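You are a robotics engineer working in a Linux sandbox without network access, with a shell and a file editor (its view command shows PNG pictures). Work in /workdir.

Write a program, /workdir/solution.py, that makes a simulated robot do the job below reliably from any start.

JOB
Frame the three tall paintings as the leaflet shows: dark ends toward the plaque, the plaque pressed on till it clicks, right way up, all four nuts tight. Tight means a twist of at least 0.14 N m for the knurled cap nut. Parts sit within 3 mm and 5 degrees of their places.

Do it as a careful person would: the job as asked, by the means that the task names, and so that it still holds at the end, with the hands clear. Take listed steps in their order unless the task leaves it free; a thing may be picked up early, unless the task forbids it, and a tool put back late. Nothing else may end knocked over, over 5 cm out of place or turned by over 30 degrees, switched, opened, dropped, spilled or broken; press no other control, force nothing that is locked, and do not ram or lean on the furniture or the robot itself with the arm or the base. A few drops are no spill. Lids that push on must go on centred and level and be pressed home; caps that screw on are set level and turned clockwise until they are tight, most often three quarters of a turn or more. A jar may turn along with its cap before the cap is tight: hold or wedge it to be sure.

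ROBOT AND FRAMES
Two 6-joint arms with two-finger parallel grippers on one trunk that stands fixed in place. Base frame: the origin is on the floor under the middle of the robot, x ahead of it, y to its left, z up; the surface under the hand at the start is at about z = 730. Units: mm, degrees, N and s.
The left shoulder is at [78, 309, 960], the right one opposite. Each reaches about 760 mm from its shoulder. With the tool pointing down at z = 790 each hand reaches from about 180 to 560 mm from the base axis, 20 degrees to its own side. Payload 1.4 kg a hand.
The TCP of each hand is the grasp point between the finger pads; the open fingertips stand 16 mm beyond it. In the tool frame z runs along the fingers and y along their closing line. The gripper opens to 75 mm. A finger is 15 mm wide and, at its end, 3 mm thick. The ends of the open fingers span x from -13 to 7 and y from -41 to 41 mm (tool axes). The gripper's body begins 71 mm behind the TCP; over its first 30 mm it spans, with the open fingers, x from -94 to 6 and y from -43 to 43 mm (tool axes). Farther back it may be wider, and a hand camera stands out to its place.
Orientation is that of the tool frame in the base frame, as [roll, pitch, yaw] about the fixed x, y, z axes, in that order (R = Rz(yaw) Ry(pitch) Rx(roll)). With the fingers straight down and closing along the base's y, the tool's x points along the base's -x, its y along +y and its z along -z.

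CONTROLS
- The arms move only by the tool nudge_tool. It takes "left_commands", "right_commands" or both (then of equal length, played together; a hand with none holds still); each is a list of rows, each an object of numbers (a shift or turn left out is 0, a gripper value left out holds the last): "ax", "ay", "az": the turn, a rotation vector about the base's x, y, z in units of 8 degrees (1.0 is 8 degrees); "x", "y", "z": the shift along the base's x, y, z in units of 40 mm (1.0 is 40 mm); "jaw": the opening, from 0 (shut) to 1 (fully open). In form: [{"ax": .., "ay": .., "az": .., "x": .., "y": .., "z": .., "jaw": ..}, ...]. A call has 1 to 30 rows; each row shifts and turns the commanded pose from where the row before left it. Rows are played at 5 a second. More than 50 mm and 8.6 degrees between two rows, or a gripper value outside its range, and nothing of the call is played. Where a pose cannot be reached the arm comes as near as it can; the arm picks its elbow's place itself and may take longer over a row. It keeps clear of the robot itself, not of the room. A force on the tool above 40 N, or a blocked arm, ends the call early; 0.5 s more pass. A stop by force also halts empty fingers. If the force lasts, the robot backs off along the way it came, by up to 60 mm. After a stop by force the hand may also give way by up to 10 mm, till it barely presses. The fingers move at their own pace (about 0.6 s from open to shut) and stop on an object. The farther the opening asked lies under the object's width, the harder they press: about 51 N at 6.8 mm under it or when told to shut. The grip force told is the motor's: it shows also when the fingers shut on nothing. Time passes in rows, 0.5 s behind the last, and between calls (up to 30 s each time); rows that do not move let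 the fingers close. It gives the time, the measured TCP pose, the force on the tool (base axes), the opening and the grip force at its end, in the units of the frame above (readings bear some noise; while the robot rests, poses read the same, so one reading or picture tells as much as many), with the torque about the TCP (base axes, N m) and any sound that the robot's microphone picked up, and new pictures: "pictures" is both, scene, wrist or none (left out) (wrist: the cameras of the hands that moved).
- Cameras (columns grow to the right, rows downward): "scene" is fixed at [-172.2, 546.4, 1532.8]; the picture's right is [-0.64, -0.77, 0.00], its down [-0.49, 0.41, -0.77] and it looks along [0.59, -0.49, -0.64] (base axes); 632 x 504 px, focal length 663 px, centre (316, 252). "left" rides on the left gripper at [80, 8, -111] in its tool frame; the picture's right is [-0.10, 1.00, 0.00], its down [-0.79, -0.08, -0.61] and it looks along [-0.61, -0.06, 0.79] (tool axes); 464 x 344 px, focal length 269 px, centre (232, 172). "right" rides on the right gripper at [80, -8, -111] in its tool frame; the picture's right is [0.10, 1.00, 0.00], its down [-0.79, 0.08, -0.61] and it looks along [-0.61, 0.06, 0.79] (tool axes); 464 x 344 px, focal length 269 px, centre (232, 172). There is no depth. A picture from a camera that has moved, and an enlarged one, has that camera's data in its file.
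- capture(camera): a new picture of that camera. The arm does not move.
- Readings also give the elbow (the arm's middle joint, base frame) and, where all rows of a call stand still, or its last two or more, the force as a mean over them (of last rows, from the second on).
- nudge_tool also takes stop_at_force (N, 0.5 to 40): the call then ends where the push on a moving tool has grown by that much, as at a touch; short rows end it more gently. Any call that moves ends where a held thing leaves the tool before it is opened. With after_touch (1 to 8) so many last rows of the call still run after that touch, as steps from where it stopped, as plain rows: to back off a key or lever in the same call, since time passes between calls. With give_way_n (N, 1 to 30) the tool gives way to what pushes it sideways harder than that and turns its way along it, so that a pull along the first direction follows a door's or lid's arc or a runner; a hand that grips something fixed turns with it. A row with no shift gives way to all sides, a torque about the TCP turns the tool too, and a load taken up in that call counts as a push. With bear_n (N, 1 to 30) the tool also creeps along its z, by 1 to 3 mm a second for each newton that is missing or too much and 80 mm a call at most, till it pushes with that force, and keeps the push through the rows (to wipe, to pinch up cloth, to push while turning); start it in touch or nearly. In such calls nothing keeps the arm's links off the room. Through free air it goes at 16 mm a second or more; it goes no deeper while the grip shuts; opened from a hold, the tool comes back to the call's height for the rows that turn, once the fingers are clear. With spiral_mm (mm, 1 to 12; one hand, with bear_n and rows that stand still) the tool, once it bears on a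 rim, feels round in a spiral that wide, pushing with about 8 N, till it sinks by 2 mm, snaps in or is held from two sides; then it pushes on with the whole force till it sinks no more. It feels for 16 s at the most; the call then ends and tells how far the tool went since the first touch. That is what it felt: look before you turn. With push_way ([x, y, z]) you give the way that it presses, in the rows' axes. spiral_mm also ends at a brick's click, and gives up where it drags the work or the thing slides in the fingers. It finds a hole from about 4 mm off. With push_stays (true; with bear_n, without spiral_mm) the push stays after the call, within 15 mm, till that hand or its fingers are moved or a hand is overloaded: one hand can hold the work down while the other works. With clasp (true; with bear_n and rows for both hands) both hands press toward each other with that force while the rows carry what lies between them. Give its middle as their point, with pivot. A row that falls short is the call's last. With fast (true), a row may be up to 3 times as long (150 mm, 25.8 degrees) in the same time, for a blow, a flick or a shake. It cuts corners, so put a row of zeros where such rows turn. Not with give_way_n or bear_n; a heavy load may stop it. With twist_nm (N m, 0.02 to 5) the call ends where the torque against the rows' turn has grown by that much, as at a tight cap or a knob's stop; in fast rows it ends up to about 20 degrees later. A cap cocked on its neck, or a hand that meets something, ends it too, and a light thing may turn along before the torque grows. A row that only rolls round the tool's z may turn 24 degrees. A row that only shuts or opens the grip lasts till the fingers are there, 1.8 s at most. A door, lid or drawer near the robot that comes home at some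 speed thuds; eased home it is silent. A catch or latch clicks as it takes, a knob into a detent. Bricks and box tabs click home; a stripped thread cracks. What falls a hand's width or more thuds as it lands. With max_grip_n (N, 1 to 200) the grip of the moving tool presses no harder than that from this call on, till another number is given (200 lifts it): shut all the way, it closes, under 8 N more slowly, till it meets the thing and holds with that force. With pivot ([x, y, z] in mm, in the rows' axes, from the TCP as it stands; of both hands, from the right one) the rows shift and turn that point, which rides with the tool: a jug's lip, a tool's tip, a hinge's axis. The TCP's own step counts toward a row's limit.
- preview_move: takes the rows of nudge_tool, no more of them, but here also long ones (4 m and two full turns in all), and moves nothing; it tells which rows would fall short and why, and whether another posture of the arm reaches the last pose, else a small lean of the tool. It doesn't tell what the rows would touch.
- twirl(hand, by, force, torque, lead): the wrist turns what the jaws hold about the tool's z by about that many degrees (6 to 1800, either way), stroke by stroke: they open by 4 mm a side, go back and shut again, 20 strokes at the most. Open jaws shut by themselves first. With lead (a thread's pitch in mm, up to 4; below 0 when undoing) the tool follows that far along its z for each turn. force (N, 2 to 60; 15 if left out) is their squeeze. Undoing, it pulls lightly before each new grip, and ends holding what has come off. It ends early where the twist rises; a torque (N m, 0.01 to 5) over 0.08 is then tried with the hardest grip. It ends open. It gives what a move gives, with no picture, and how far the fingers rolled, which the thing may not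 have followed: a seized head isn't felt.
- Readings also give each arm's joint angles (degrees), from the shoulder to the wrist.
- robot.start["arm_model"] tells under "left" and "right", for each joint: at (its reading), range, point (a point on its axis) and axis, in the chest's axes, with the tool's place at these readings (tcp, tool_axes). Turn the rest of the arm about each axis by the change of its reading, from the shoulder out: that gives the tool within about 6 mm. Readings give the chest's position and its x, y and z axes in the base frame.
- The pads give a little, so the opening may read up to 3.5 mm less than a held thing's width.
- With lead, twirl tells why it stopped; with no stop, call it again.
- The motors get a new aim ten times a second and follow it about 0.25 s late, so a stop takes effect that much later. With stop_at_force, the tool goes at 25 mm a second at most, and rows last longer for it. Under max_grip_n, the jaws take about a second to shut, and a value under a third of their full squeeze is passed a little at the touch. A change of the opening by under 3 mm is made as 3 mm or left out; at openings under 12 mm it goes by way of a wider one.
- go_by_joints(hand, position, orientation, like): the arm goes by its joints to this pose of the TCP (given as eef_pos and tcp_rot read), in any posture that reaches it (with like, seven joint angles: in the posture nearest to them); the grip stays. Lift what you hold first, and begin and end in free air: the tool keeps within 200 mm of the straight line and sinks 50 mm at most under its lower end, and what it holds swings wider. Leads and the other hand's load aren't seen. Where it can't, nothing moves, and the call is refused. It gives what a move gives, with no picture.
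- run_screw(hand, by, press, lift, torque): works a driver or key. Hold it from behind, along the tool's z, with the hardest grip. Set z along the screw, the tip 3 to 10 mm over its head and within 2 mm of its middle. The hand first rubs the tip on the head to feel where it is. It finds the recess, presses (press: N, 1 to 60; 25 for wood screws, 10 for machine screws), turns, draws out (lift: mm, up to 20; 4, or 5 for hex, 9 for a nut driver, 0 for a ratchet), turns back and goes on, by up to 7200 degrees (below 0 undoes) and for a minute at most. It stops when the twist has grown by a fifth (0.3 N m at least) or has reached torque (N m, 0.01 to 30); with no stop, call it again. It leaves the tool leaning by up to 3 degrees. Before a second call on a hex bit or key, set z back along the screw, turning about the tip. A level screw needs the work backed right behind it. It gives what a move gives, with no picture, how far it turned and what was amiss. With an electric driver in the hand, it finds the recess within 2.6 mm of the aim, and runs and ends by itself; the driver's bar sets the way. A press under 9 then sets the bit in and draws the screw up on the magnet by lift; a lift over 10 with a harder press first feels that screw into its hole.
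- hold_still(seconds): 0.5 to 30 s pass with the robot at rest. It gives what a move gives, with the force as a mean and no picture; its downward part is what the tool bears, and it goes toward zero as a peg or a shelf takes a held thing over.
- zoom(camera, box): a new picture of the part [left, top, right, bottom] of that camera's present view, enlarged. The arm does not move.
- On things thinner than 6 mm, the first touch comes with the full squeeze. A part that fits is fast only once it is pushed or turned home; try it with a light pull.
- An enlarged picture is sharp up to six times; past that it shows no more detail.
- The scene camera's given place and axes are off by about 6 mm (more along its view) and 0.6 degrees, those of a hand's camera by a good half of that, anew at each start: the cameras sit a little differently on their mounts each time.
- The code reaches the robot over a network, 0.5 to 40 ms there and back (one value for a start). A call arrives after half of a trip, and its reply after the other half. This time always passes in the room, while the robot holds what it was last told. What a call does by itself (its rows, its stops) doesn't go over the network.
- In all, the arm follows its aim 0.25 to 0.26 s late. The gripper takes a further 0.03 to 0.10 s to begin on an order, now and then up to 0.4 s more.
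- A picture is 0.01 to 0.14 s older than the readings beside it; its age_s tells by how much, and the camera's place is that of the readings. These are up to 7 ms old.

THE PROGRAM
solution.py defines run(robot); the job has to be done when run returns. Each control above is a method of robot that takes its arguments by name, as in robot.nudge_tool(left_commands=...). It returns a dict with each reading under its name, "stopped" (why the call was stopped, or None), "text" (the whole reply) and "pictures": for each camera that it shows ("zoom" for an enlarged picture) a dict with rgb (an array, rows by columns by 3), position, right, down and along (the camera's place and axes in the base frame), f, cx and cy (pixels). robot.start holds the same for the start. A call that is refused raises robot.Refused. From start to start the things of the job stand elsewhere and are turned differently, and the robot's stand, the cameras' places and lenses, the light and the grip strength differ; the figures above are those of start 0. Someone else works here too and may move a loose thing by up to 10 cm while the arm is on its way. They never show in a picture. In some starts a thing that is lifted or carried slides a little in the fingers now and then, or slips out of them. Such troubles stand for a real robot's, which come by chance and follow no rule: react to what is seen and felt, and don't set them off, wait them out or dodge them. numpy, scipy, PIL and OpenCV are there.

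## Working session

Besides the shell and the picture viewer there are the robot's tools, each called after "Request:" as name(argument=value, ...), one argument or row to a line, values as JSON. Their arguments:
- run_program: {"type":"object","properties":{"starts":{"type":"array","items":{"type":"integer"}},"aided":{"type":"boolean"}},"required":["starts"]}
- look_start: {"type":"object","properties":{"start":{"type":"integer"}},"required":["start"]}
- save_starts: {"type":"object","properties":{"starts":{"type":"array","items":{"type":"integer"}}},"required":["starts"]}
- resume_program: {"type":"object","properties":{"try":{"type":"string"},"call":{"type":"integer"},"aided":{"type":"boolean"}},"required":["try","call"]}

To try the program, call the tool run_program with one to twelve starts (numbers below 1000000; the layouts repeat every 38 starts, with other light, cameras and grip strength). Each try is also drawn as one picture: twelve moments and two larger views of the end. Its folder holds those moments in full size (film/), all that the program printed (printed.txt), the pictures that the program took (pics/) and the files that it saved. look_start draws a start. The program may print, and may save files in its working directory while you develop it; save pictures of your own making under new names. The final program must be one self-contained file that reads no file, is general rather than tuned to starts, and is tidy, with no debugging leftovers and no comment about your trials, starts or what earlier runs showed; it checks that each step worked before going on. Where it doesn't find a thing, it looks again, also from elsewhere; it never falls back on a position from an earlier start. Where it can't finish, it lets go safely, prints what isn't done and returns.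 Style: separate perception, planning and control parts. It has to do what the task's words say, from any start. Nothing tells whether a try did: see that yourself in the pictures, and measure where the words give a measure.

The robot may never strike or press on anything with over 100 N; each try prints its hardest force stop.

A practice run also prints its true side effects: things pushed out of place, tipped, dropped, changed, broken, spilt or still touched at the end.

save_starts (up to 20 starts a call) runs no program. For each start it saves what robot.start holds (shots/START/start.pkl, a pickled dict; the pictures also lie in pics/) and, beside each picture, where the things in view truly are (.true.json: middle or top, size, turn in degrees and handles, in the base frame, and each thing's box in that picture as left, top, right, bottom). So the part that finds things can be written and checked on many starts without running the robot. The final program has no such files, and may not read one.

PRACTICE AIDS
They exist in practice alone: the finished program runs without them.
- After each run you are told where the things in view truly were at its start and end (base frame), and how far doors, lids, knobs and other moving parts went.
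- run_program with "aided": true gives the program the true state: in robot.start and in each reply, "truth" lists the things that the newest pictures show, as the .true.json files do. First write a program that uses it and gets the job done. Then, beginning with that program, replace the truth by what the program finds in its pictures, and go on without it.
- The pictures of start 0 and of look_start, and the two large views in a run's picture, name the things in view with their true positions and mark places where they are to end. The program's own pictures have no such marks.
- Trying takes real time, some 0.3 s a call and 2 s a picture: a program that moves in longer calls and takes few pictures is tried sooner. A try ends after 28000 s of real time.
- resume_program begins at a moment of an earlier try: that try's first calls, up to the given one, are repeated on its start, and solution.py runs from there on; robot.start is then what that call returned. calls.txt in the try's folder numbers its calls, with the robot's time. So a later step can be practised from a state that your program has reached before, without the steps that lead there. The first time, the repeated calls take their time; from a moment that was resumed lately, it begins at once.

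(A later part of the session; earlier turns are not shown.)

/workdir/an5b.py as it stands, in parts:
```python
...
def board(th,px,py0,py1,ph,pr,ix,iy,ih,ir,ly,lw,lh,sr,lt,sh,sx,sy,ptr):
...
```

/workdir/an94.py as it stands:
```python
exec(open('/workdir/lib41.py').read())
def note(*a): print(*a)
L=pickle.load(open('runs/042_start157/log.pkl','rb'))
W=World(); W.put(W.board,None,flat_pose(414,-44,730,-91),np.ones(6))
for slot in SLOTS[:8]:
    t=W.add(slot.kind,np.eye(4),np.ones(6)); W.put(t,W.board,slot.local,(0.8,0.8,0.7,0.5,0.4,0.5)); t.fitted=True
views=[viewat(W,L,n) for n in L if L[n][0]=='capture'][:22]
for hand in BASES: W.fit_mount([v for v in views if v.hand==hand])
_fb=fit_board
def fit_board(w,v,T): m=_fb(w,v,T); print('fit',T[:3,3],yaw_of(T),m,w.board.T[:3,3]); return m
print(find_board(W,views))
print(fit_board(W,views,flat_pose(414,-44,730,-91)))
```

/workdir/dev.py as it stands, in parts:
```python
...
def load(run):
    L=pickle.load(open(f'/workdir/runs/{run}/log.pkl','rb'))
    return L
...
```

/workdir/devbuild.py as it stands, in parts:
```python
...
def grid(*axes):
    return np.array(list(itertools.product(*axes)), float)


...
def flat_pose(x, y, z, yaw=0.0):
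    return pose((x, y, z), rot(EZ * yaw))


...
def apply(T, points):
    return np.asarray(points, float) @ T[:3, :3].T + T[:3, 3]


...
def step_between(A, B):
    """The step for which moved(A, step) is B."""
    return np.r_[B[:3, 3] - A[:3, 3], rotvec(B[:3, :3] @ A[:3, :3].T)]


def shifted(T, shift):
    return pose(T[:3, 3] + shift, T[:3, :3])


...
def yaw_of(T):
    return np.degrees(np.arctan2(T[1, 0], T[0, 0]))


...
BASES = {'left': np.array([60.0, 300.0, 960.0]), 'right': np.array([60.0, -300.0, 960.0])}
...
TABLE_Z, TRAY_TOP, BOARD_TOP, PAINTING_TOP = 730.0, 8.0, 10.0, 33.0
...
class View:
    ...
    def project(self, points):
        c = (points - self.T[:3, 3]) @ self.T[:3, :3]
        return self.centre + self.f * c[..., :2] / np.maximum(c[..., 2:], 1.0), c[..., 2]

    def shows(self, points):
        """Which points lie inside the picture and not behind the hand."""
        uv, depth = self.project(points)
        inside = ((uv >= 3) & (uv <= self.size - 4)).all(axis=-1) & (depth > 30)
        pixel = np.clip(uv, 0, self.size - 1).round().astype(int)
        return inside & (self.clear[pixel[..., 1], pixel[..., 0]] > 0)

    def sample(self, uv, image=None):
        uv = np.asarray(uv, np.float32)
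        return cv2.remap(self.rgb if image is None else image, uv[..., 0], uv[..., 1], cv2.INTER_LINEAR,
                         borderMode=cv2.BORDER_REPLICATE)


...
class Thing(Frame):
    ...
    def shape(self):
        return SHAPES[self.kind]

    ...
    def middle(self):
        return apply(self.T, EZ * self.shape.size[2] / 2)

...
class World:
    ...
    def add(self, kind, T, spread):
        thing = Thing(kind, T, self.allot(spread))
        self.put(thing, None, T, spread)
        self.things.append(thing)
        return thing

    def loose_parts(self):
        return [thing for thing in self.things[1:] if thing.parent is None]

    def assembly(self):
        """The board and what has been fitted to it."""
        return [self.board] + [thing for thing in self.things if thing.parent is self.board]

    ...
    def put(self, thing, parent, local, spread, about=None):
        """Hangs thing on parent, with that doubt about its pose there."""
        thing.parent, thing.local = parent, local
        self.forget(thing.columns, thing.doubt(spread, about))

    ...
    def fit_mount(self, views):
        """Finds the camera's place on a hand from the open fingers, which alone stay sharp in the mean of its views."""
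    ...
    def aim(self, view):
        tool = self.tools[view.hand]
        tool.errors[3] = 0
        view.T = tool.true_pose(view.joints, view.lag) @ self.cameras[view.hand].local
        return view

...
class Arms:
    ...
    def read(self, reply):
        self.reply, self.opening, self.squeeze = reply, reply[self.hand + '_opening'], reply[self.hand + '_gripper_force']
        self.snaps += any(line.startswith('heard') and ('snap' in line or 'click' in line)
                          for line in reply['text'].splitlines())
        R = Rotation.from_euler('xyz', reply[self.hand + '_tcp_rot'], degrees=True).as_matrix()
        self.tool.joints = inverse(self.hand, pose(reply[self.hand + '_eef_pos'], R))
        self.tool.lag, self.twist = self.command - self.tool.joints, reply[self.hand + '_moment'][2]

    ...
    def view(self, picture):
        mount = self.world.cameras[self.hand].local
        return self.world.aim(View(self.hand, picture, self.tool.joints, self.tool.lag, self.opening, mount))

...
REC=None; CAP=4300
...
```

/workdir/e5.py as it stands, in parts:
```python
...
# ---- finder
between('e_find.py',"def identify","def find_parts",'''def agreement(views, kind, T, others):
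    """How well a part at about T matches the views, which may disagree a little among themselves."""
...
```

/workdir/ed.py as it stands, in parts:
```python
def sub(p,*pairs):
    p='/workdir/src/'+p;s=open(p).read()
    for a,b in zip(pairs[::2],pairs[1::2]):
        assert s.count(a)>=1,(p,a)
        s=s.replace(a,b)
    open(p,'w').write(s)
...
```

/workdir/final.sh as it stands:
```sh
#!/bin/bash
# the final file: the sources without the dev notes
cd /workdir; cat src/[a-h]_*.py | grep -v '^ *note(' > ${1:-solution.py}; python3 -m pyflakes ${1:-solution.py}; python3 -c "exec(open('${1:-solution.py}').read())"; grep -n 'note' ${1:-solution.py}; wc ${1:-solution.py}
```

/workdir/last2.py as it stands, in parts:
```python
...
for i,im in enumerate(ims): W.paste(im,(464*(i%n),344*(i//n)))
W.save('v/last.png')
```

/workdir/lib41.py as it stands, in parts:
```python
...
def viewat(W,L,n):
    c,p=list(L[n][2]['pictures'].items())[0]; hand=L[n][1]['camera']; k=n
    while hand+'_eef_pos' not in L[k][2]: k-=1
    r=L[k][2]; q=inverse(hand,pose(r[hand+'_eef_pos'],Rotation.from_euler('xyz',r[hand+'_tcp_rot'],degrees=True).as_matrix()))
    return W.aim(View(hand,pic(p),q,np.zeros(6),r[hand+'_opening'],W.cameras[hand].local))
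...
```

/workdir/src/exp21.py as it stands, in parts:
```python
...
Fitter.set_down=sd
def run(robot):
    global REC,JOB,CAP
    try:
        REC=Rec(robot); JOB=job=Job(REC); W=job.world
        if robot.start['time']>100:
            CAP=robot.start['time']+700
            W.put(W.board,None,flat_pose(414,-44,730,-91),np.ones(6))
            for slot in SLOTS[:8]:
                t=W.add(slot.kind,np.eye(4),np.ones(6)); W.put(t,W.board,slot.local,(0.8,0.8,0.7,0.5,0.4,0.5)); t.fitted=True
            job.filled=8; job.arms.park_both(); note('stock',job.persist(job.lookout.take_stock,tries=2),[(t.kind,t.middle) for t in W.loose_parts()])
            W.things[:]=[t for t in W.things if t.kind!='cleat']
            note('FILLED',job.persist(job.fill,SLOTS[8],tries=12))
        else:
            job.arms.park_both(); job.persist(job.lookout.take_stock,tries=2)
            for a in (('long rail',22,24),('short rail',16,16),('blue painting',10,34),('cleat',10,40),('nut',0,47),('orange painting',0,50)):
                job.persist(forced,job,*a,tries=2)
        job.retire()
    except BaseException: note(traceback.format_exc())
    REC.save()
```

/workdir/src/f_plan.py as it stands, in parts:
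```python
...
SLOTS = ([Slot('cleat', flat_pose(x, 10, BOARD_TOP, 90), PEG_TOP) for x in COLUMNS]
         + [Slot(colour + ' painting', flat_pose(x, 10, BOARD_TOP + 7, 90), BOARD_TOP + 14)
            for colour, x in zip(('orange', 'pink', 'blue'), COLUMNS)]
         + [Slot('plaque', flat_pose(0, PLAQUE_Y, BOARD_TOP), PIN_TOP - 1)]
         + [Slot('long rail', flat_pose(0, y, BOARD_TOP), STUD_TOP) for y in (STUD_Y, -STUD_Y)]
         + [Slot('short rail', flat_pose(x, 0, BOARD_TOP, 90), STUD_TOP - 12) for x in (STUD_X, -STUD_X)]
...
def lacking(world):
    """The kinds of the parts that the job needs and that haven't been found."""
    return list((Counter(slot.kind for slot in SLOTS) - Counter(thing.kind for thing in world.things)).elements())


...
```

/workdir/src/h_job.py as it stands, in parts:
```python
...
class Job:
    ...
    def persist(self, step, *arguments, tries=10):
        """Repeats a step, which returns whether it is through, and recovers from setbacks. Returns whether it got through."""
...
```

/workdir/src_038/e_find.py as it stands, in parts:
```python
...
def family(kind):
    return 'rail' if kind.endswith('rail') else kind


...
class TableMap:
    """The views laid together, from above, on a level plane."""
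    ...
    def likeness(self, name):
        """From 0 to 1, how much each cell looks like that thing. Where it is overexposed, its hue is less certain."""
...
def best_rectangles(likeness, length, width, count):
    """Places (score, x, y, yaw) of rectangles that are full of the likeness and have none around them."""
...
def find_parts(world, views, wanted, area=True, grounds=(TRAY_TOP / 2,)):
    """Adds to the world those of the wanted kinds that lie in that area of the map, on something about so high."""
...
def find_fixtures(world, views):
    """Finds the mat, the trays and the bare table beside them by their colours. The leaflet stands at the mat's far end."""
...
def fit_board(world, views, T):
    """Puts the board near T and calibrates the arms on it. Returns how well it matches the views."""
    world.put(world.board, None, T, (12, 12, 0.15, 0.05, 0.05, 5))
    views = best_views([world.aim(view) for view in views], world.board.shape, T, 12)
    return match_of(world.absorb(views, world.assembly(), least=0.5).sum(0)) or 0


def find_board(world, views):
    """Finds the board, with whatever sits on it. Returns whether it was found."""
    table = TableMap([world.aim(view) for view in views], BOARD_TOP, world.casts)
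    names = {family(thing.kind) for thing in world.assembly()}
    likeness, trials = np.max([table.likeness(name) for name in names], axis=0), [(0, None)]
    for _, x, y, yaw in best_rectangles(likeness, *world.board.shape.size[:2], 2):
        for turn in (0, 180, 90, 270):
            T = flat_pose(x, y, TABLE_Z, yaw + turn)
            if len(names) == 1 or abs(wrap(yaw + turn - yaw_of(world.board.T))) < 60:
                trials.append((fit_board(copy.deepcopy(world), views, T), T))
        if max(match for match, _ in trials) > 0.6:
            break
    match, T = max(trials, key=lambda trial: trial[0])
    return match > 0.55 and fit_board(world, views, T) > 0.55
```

```bash
cd /workdir && python3 - <<'E'
exec(open('ed.py').read())
sub('e_find.py',"best_rectangles(likeness, *world.board.shape.size[:2], 2)","best_rectangles(likeness, *world.board.shape.size[:2], 8)")
sub('exp21.py',"def run(robot):",'''def cast2(views, board):
    points = apply(board.T, grid([x for x in range(-100,101,4) if abs(x)>40], range(-92,-62,3), [BOARD_TOP]))
    logs = np.log(np.concatenate([view.sample(view.project(points)[0][None])[0][view.shows(points)] for view in views]) + 8)
    return np.median(logs - logs.mean(1)[:, None], axis=0) if len(logs) else np.zeros(3)
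def run(robot):''',"global REC,JOB,CAP","global REC,JOB,CAP,colour_cast,lacking",
"CAP=robot.start['time']+700","CAP=robot.start['time']+520; colour_cast=cast2; _l=lacking; lacking=lambda w:[k for k in _l(w) if k!='nut' or len(w.loose_parts())<3]",
"job.persist(job.lookout.take_stock,tries=2),[","job.persist(job.lookout.take_stock,tries=1),[")
E
./build.sh exp21; cat >> an94.py <<'E'
W.casts={h:cast2([W.aim(v) for v in views if v.hand==h],W.board) for h in BASES}; print(W.casts,find_fixtures(W,views))
for _ in range(2): find_parts(W,views,lacking(W))
print([(t.kind,t.middle.round().tolist()) for t in W.loose_parts()],lacking(W))
E
sed -i '/^print(fit_board(W,views,flat_pose/d' an94.py; timeout 400 python3 an94.py
```

```text
fit [ 436. -562.  730.] -90.00000000000001 0.2665372557239329 [ 430.85 -568.72  730.  ]
fit [538. 286. 730.] -90.00000000000001 0.14856047648683976 [555.06 292.21 730.  ]
fit [ 236. -318.  730.] -93.00000000000003 0.19236397676977698 [ 239.65 -314.48  730.  ]
fit [256. 534. 730.] -84.00000000000003 0.14785045419083157 [256. 534. 730.]
fit [494. 620. 730.] -66.00000000000003 0.13180990021786726 [493.95 622.27 730.  ]
fit [238. 320. 730.] -99.00000000000001 0.19999007744353994 [237.98 319.87 730.  ]
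fit [ 266. -562.  730.] -90.00000000000001 0.14097305931908216 [ 263.57 -559.73  730.  ]
fit [264.  54. 730.] -90.00000000000001 0.19488105864820005 [258.39  55.   730.  ]
False
{'left': array([ 0.05, -0.01, -0.04], dtype=float32), 'right': array([ 0.04, -0.01, -0.03], dtype=float32)} True
[('short rail', [549.0, 301.0, 741.0]), ('nut', [569.0, 169.0, 733.0]), ('nut', [424.0, 244.0, 740.0]), ('nut', [502.0, 172.0, 732.0]), ('nut', [626.0, 160.0, 741.0]), ('short rail', [547.0, 214.0, 738.0])] ['long rail']
```

```bash
cd /workdir && grep -n -A26 'def likeness' src/e_find.py | cut -c1-170; grep -n -A22 '^def best_rectangles' src/e_find.py | cut -c1-170; grep -n -B1 -A9 '^COLOURS' src/e_find.py | cut -c1-170
```

```text
55:    def likeness(self, name):
56-        """From 0 to 1, how much each cell looks like that thing. Where it is overexposed, its hue is less certain."""
57-        if name == 'board':
58-            return self.seen * soft_step(0.25 - self.saturation, 0.1) * soft_step(4.9 - self.light, 0.3) * (1 - self.likeness('mat'))
59-        hue, tolerance, least, most, texture = COLOURS[name]
60-        like = (soft_step(tolerance + 30 * self.glare - np.abs(wrap(self.hue - hue)), tolerance / 2) * self.seen
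61-                * soft_step(np.minimum(self.saturation - least, most - self.saturation), 0.1)
62-                * soft_step(self.texture - texture + 0.02, 0.04))
63-        if name == 'nut':
64-            rag = cv2.morphologyEx(np.uint8(self.likeness('rag') > 0.5), cv2.MORPH_OPEN, np.ones((16, 16)))
65-            return like * (1 - cv2.dilate(rag, np.ones((31, 31))))
66-        return np.maximum(like, self.likeness('dark end')) if name.endswith('painting') else like
67-
68-
69-def footprint(shape, T, grow=0.0):
70-    """The cells of the map that lie under a shape."""
71-    corners = apply(T, shape.corners() + grow * np.sign(shape.corners()) * (1, 1, 0))[:, :2]
72-    cells = ((corners - (MAP_X[0, 0], MAP_Y[0, 0])) / MAP_STEP)[:, ::-1].round().astype(np.int32)
73-    return cv2.fillConvexPoly(np.zeros(MAP_X.shape, np.uint8), cv2.convexHull(cells), 1) > 0
74-
75-
76-def best_rectangles(likeness, length, width, count):
77-    """Places (score, x, y, yaw) of rectangles that are full of the likeness and have none around them."""
78-    side = int(np.hypot(*likeness.shape)) + 1
79-    middle = np.array(likeness.shape[::-1]) / 2
80-    inner = (int(width / MAP_STEP) | 1, int(length / MAP_STEP) | 1)
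81-    outer = (inner[0] + 8, inner[1] + 8)
76:def best_rectangles(likeness, length, width, count):
77-    """Places (score, x, y, yaw) of rectangles that are full of the likeness and have none around them."""
78-    side = int(np.hypot(*likeness.shape)) + 1
79-    middle = np.array(likeness.shape[::-1]) / 2
80-    inner = (int(width / MAP_STEP) | 1, int(length / MAP_STEP) | 1)
81-    outer = (inner[0] + 8, inner[1] + 8)
82-    best, yaws = np.zeros(likeness.shape, np.float32), np.zeros(likeness.shape)
83-    for yaw in np.arange(0, 180, np.clip(700 / length, 3, 10) if length != width else 180):
84-        M = cv2.getRotationMatrix2D(tuple(middle), -yaw, 1)
85-        M[:, 2] += side / 2 - middle
86-        turned = cv2.warpAffine(np.float32(likeness), M, (side, side))
87-        inside, whole = cv2.blur(turned, inner), cv2.blur(turned, outer)
88-        around = (whole * np.prod(outer) - inside * np.prod(inner)) / (np.prod(outer) - np.prod(inner))
89-        score = cv2.warpAffine(inside - around, M, likeness.shape[::-1], flags=cv2.INTER_LINEAR | cv2.WARP_INVERSE_MAP)
90-        yaws[score > best] = yaw
91-        best = np.maximum(best, score)
92-    found = []
93-    while len(found) < count and best.max() > 0.2:
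94-        cell = np.unravel_index(best.argmax(), best.shape)
95-        found.append((float(best[cell]), MAP_X[cell], MAP_Y[cell], yaws[cell]))
96-        best[footprint(Shape((length, width, 1)), flat_pose(*found[-1][1:3], 0, yaws[cell]), 4)] = 0
97-    return found
98-
11-# Hue and its tolerance (degrees), least and most saturation, least texture; all on logarithms of the colours.
12:COLOURS = {'cleat': (59, 10, 0.25, 0.7, 0), 'orange painting': (60, 20, 0.15, 2, 0.04),
13-           'pink painting': (-30, 15, 0.15, 3, 0.03), 'blue painting': (-146, 20, 0.12, 2, 0.06),
14-           'dark end': (-98, 22, 0.08, 1, 0), 'rail': (37, 11, 0.17, 0.65, 0),
15-           'plaque': (75, 8, 0.55, 2, 0.06), 'nut': (77, 10, 0.3, 3, 0.25), 'rag': (85, 20, 0.5, 9, 0), 'mat': (-137, 15, 0.2, 0.6, 0),
16-           'green tray': (142, 22, 0.18, 0.6, 0), 'yellow tray': (66, 10, 0.25, 0.5, 0)}
17-LEAST_INK = 0.055
18-RESTING_SPREAD = {'nut': (3, 3, 4, 3, 3, 0.1),
19-                  'long rail': (5, 3, 4, 7, 1.5, 2), 'short rail': (5, 3, 4, 7, 1.5, 2)}
20-
21-
```

```bash
cd /workdir && python3 - <<'E'
exec(open('ed.py').read())
sub('e_find.py',"best_rectangles(likeness, *world.board.shape.size[:2], 8)","best_rectangles(likeness, *world.board.shape.size[:2], 2)")
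sub('exp21.py',"global REC,JOB,CAP,colour_cast,lacking","global REC,JOB,CAP,colour_cast,lacking,find_board",
"colour_cast=cast2;","colour_cast=cast2; _fb=find_board; find_board=lambda w,v: _fb(w,v) if w.casts else fit_board(w,v,flat_pose(414,-44,730,-91))>0.55;")
E
./build.sh exp21; cat > an95.py <<'E'
exec(open('/workdir/lib41.py').read())
def note(*a): print(*a)
L=pickle.load(open('runs/042_start157/log.pkl','rb'))
W=World(); W.put(W.board,None,flat_pose(414,-44,730,-91),np.ones(6))
for slot in SLOTS[:8]:
    t=W.add(slot.kind,np.eye(4),np.ones(6)); W.put(t,W.board,slot.local,(0.8,0.8,0.7,0.5,0.4,0.5)); t.fitted=True
views=[viewat(W,L,n) for n in L if L[n][0]=='capture'][:22]
for hand in BASES: W.fit_mount([v for v in views if v.hand==hand])
print(fit_board(W,views,flat_pose(414,-44,730,-91)))
W.casts={h:cast2([W.aim(v) for v in views if v.hand==h],W.board) for h in BASES}; print(find_fixtures(W,views))
for _ in range(2): find_parts(W,views,lacking(W))
print([(t.kind,t.middle.round().tolist()) for t in W.loose_parts()],lacking(W))
W.things[:]=[t for t in W.things if t.kind!='cleat']
table=TableMap([W.aim(v) for v in views],BOARD_TOP,W.casts)
names={family(t.kind) for t in W.assembly()}; like=np.max([table.likeness(n) for n in names],axis=0)
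for tag,l in (('plain',like),('table',like*W.table)): print(tag,np.round(best_rectangles(l,238,198,4),2).tolist())
cv2.imwrite('v/last.png',np.uint8(255*np.vstack([like,like*W.table])))
for d in ((10,0,0),(20,10,5),(35,-20,0)): print(d,fit_board(copy.deepcopy(W),views,flat_pose(414+d[0],-44+d[1],730,-91+d[2])))
E
timeout 400 python3 an95.py
```

```text
0.7026800571259932
True
[('long rail', [620.0, -22.0, 740.0]), ('short rail', [574.0, 287.0, 752.0]), ('short rail', [555.0, 199.0, 751.0]), ('nut', [634.0, 139.0, 747.0]), ('nut', [579.0, 151.0, 748.0]), ('nut', [432.0, 232.0, 747.0]), ('nut', [509.0, 158.0, 747.0])] []
plain [[0.48, 266.0, 556.0, 90.0], [0.47, 242.0, -310.0, 87.0], [0.44, 442.0, -562.0, 90.0], [0.42, 260.0, 418.0, 87.0]]
table [[0.56, 430.0, -508.0, 0.0], [0.52, 418.0, -112.0, 171.0], [0.4, 410.0, 262.0, 90.0], [0.39, 430.0, 2.0, 177.0]]
(10, 0, 0) 0.7097890888306259
(20, 10, 5) 0.6988377683355226
(35, -20, 0) 0.4037898864806776
```

```bash
cd /workdir && python3 - <<'E'
exec(open('ed.py').read())
sub('e_find.py','''            break
    match, T = max(trials, key=lambda trial: trial[0])
    return match > 0.55 and fit_board''','''            break
    # With parts on it the board's colours stand out less, so its edges are also sought around where it was seen last.
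    for shift in sorted(grid(range(-105, 106, 35), range(-105, 106, 35), [0]), key=np.linalg.norm)[:37 * (len(names) > 1)]:
        if max(match for match, _ in trials) > 0.6:
            break
        T = shifted(world.board.T, shift)
        trials.append((fit_board(copy.deepcopy(world), views, T), T))
    match, T = max(trials, key=lambda trial: trial[0])
    return match > 0.55 and fit_board''')
E
./build.sh exp21; sed -i '/^table=TableMap/,$d' an95.py; cat >> an95.py <<'E'
true=W.board.T; _f=fit_board; M=[]
def fit_board(w,v,T): m=_f(w,v,T); M.append((round(float(m),2),round(float(np.linalg.norm(w.board.T[:2,3]-true[:2,3]))))); return m
for d in ((60,-70,0),(0,64,0),(-45,17,8)):
    w=copy.deepcopy(W); w.board.local=flat_pose(true[0,3]+d[0],true[1,3]+d[1],730,yaw_of(true)+d[2]); M.clear(); t=time.time()
    print(d,find_board(w,views),step_between(true,w.board.T),len(M),'best wrong',max([m for m in M if m[1]>6],default=0),round(time.time()-t))
E
timeout 400 python3 an95.py
```

```text
0.7026800571259932
True
[('long rail', [620.0, -22.0, 740.0]), ('short rail', [574.0, 287.0, 752.0]), ('short rail', [555.0, 199.0, 751.0]), ('nut', [634.0, 139.0, 747.0]), ('nut', [579.0, 151.0, 748.0]), ('nut', [432.0, 232.0, 747.0]), ('nut', [509.0, 158.0, 747.0])] []
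(60, -70, 0) True [ 0.46  0.01 -0.01 -0.01  0.    0.01] 20 best wrong (0.38, 38) 12
(0, 64, 0) True [ 0.26  0.16 -0.   -0.01  0.   -0.  ] 6 best wrong (0.34, 40) 4
(-45, 17, 8) True [ 0.17  0.11 -0.01 -0.01  0.   -0.01] 8 best wrong (0.35, 47) 6
```

Request:
resume_program(
  try="040_start157",
  call=868,
)

```text
start 157: the program ran to its end; ended at 1413 s after 196 calls; force stops 0; side effects: none; picture: runs/043_start157/film.png
truly, at the start (base frame, mm): frame back board middle [536.0, -42.0, 752.0], turned -93.0 degrees; mounting cleat middle [452.0, -218.0, 745.0], turned -90.0 degrees; tall orange painting middle [600.0, -310.0, 746.0], turned -90.0 degrees; mounting cleat middle [452.0, -284.0, 745.0], turned -90.0 degrees; tall pink painting middle [600.0, -392.0, 746.0], turned -90.0 degrees; mounting cleat middle [452.0, -350.0, 745.0], turned -90.0 degrees; tall blue painting middle [600.0, -228.0, 746.0], turned -90.0 degrees; long frame rail middle [546.0, 347.0, 750.0], turned -1.0 degrees; short frame rail middle [560.0, 290.0, 750.0], turned 4.0 degrees; long frame rail middle [367.0, 233.0, 742.0], turned 94.0 degrees; short frame rail middle [543.0, 203.0, 750.0], turned -1.0 degrees; title plaque middle [452.0, -408.0, 745.0], turned 0.0 degrees; knurled cap nut middle [420.0, 234.0, 746.0], turned 105.0 degrees; knurled cap nut middle [498.0, 161.0, 746.0], turned -154.0 degrees; knurled cap nut middle [568.0, 155.0, 746.0], turned 30.0 degrees; knurled cap nut middle [623.0, 144.0, 746.0], turned -91.0 degrees
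truly, at the end (base frame, mm): frame back board middle [414.0, -44.0, 752.0], turned -91.0 degrees; tall orange painting middle [423.0, 19.0, 755.0], turned -91.0 degrees; tall pink painting middle [424.0, -44.0, 755.0], turned -90.0 degrees; tall blue painting middle [422.0, -108.0, 755.0], turned -91.0 degrees; long frame rail middle [324.0, -44.0, 753.0], turned -91.0 degrees; short frame rail middle [560.0, 290.0, 750.0], turned 4.0 degrees; long frame rail middle [503.0, -44.0, 753.0], turned 90.0 degrees; short frame rail middle [543.0, 203.0, 750.0], turned -1.0 degrees; title plaque middle [348.0, -43.0, 748.0], turned -91.0 degrees; knurled cap nut middle [420.0, 235.0, 746.0], turned 105.0 degrees; knurled cap nut middle [498.0, 161.0, 746.0], turned -154.0 degrees; knurled cap nut middle [568.0, 155.0, 746.0], turned 30.0 degrees; knurled cap nut middle [623.0, 144.0, 746.0], turned -91.0 degrees; canvas board middle [530.0, -310.0, 734.0], turned -90.0 degrees; frame rail board middle [544.0, 241.0, 734.0], turned -91.0 degrees
```

```bash
cd /workdir; grep -h 'stock\|=====\|FILLED\|INHAND\|SETBACK\|!!\|Error\|examine\|seated' runs/043*/notes.txt | cut -c1-150 | head -24
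```

```text
[97] stock True [('long rail', array([621.14, -23.15, 741.4 ])), ('short rail', array([574.52, 286.25, 750.26])), ('short rail', array([556.05, 198.33
[101] examine long rail [620.77 -23.15 741.15] 0.48 1 0.89 0.94 1.88 [624.08 -23.48 727.01]
[105] examine long rail [620.74 -23.05 741.03] 0.53 2 0.86 0.91 1.9 [625.09 -22.15 726.31]
[109] examine long rail [620.85 -23.16 740.97] 0.6 3 0.88 0.91 2.1 [623.66 -23.54 727.23]
[109] ===== fetch long rail right 4.39 16.0 -24 [ 538. -232.  738.]
[132] INHAND -0.8 [-3.07 -0.28  0.56  1.36 -0.28 -0.72]
[149] examine long rail [ 534.8  -230.88  749.14] 0.33 1 0.67 0.63 7.76 [ 534.17 -235.16  740.55]
[149] ===== long rail right True 0.47 32.0 0 [333.01 -45.79 740.16] 0.02
[193] seated? 0.7 [-0.29 -0.1  -0.16 -0.25 -0.16 -0.2 ]
[193] FILLED True
```

```bash
cd /workdir && ./final.sh 2>/dev/null; python3 unused.py solution.py; diff final_038.py solution.py | grep -c '^[<>]'; grep -n 'open(\|import os\|pickle\|truth\|note' solution.py; cp solution.py final_044.py; cp -r src src_044
```

```text
  2499  15513 124230 solution.py
unused local absorb tally 774
unused local absorb tally 776
71
```

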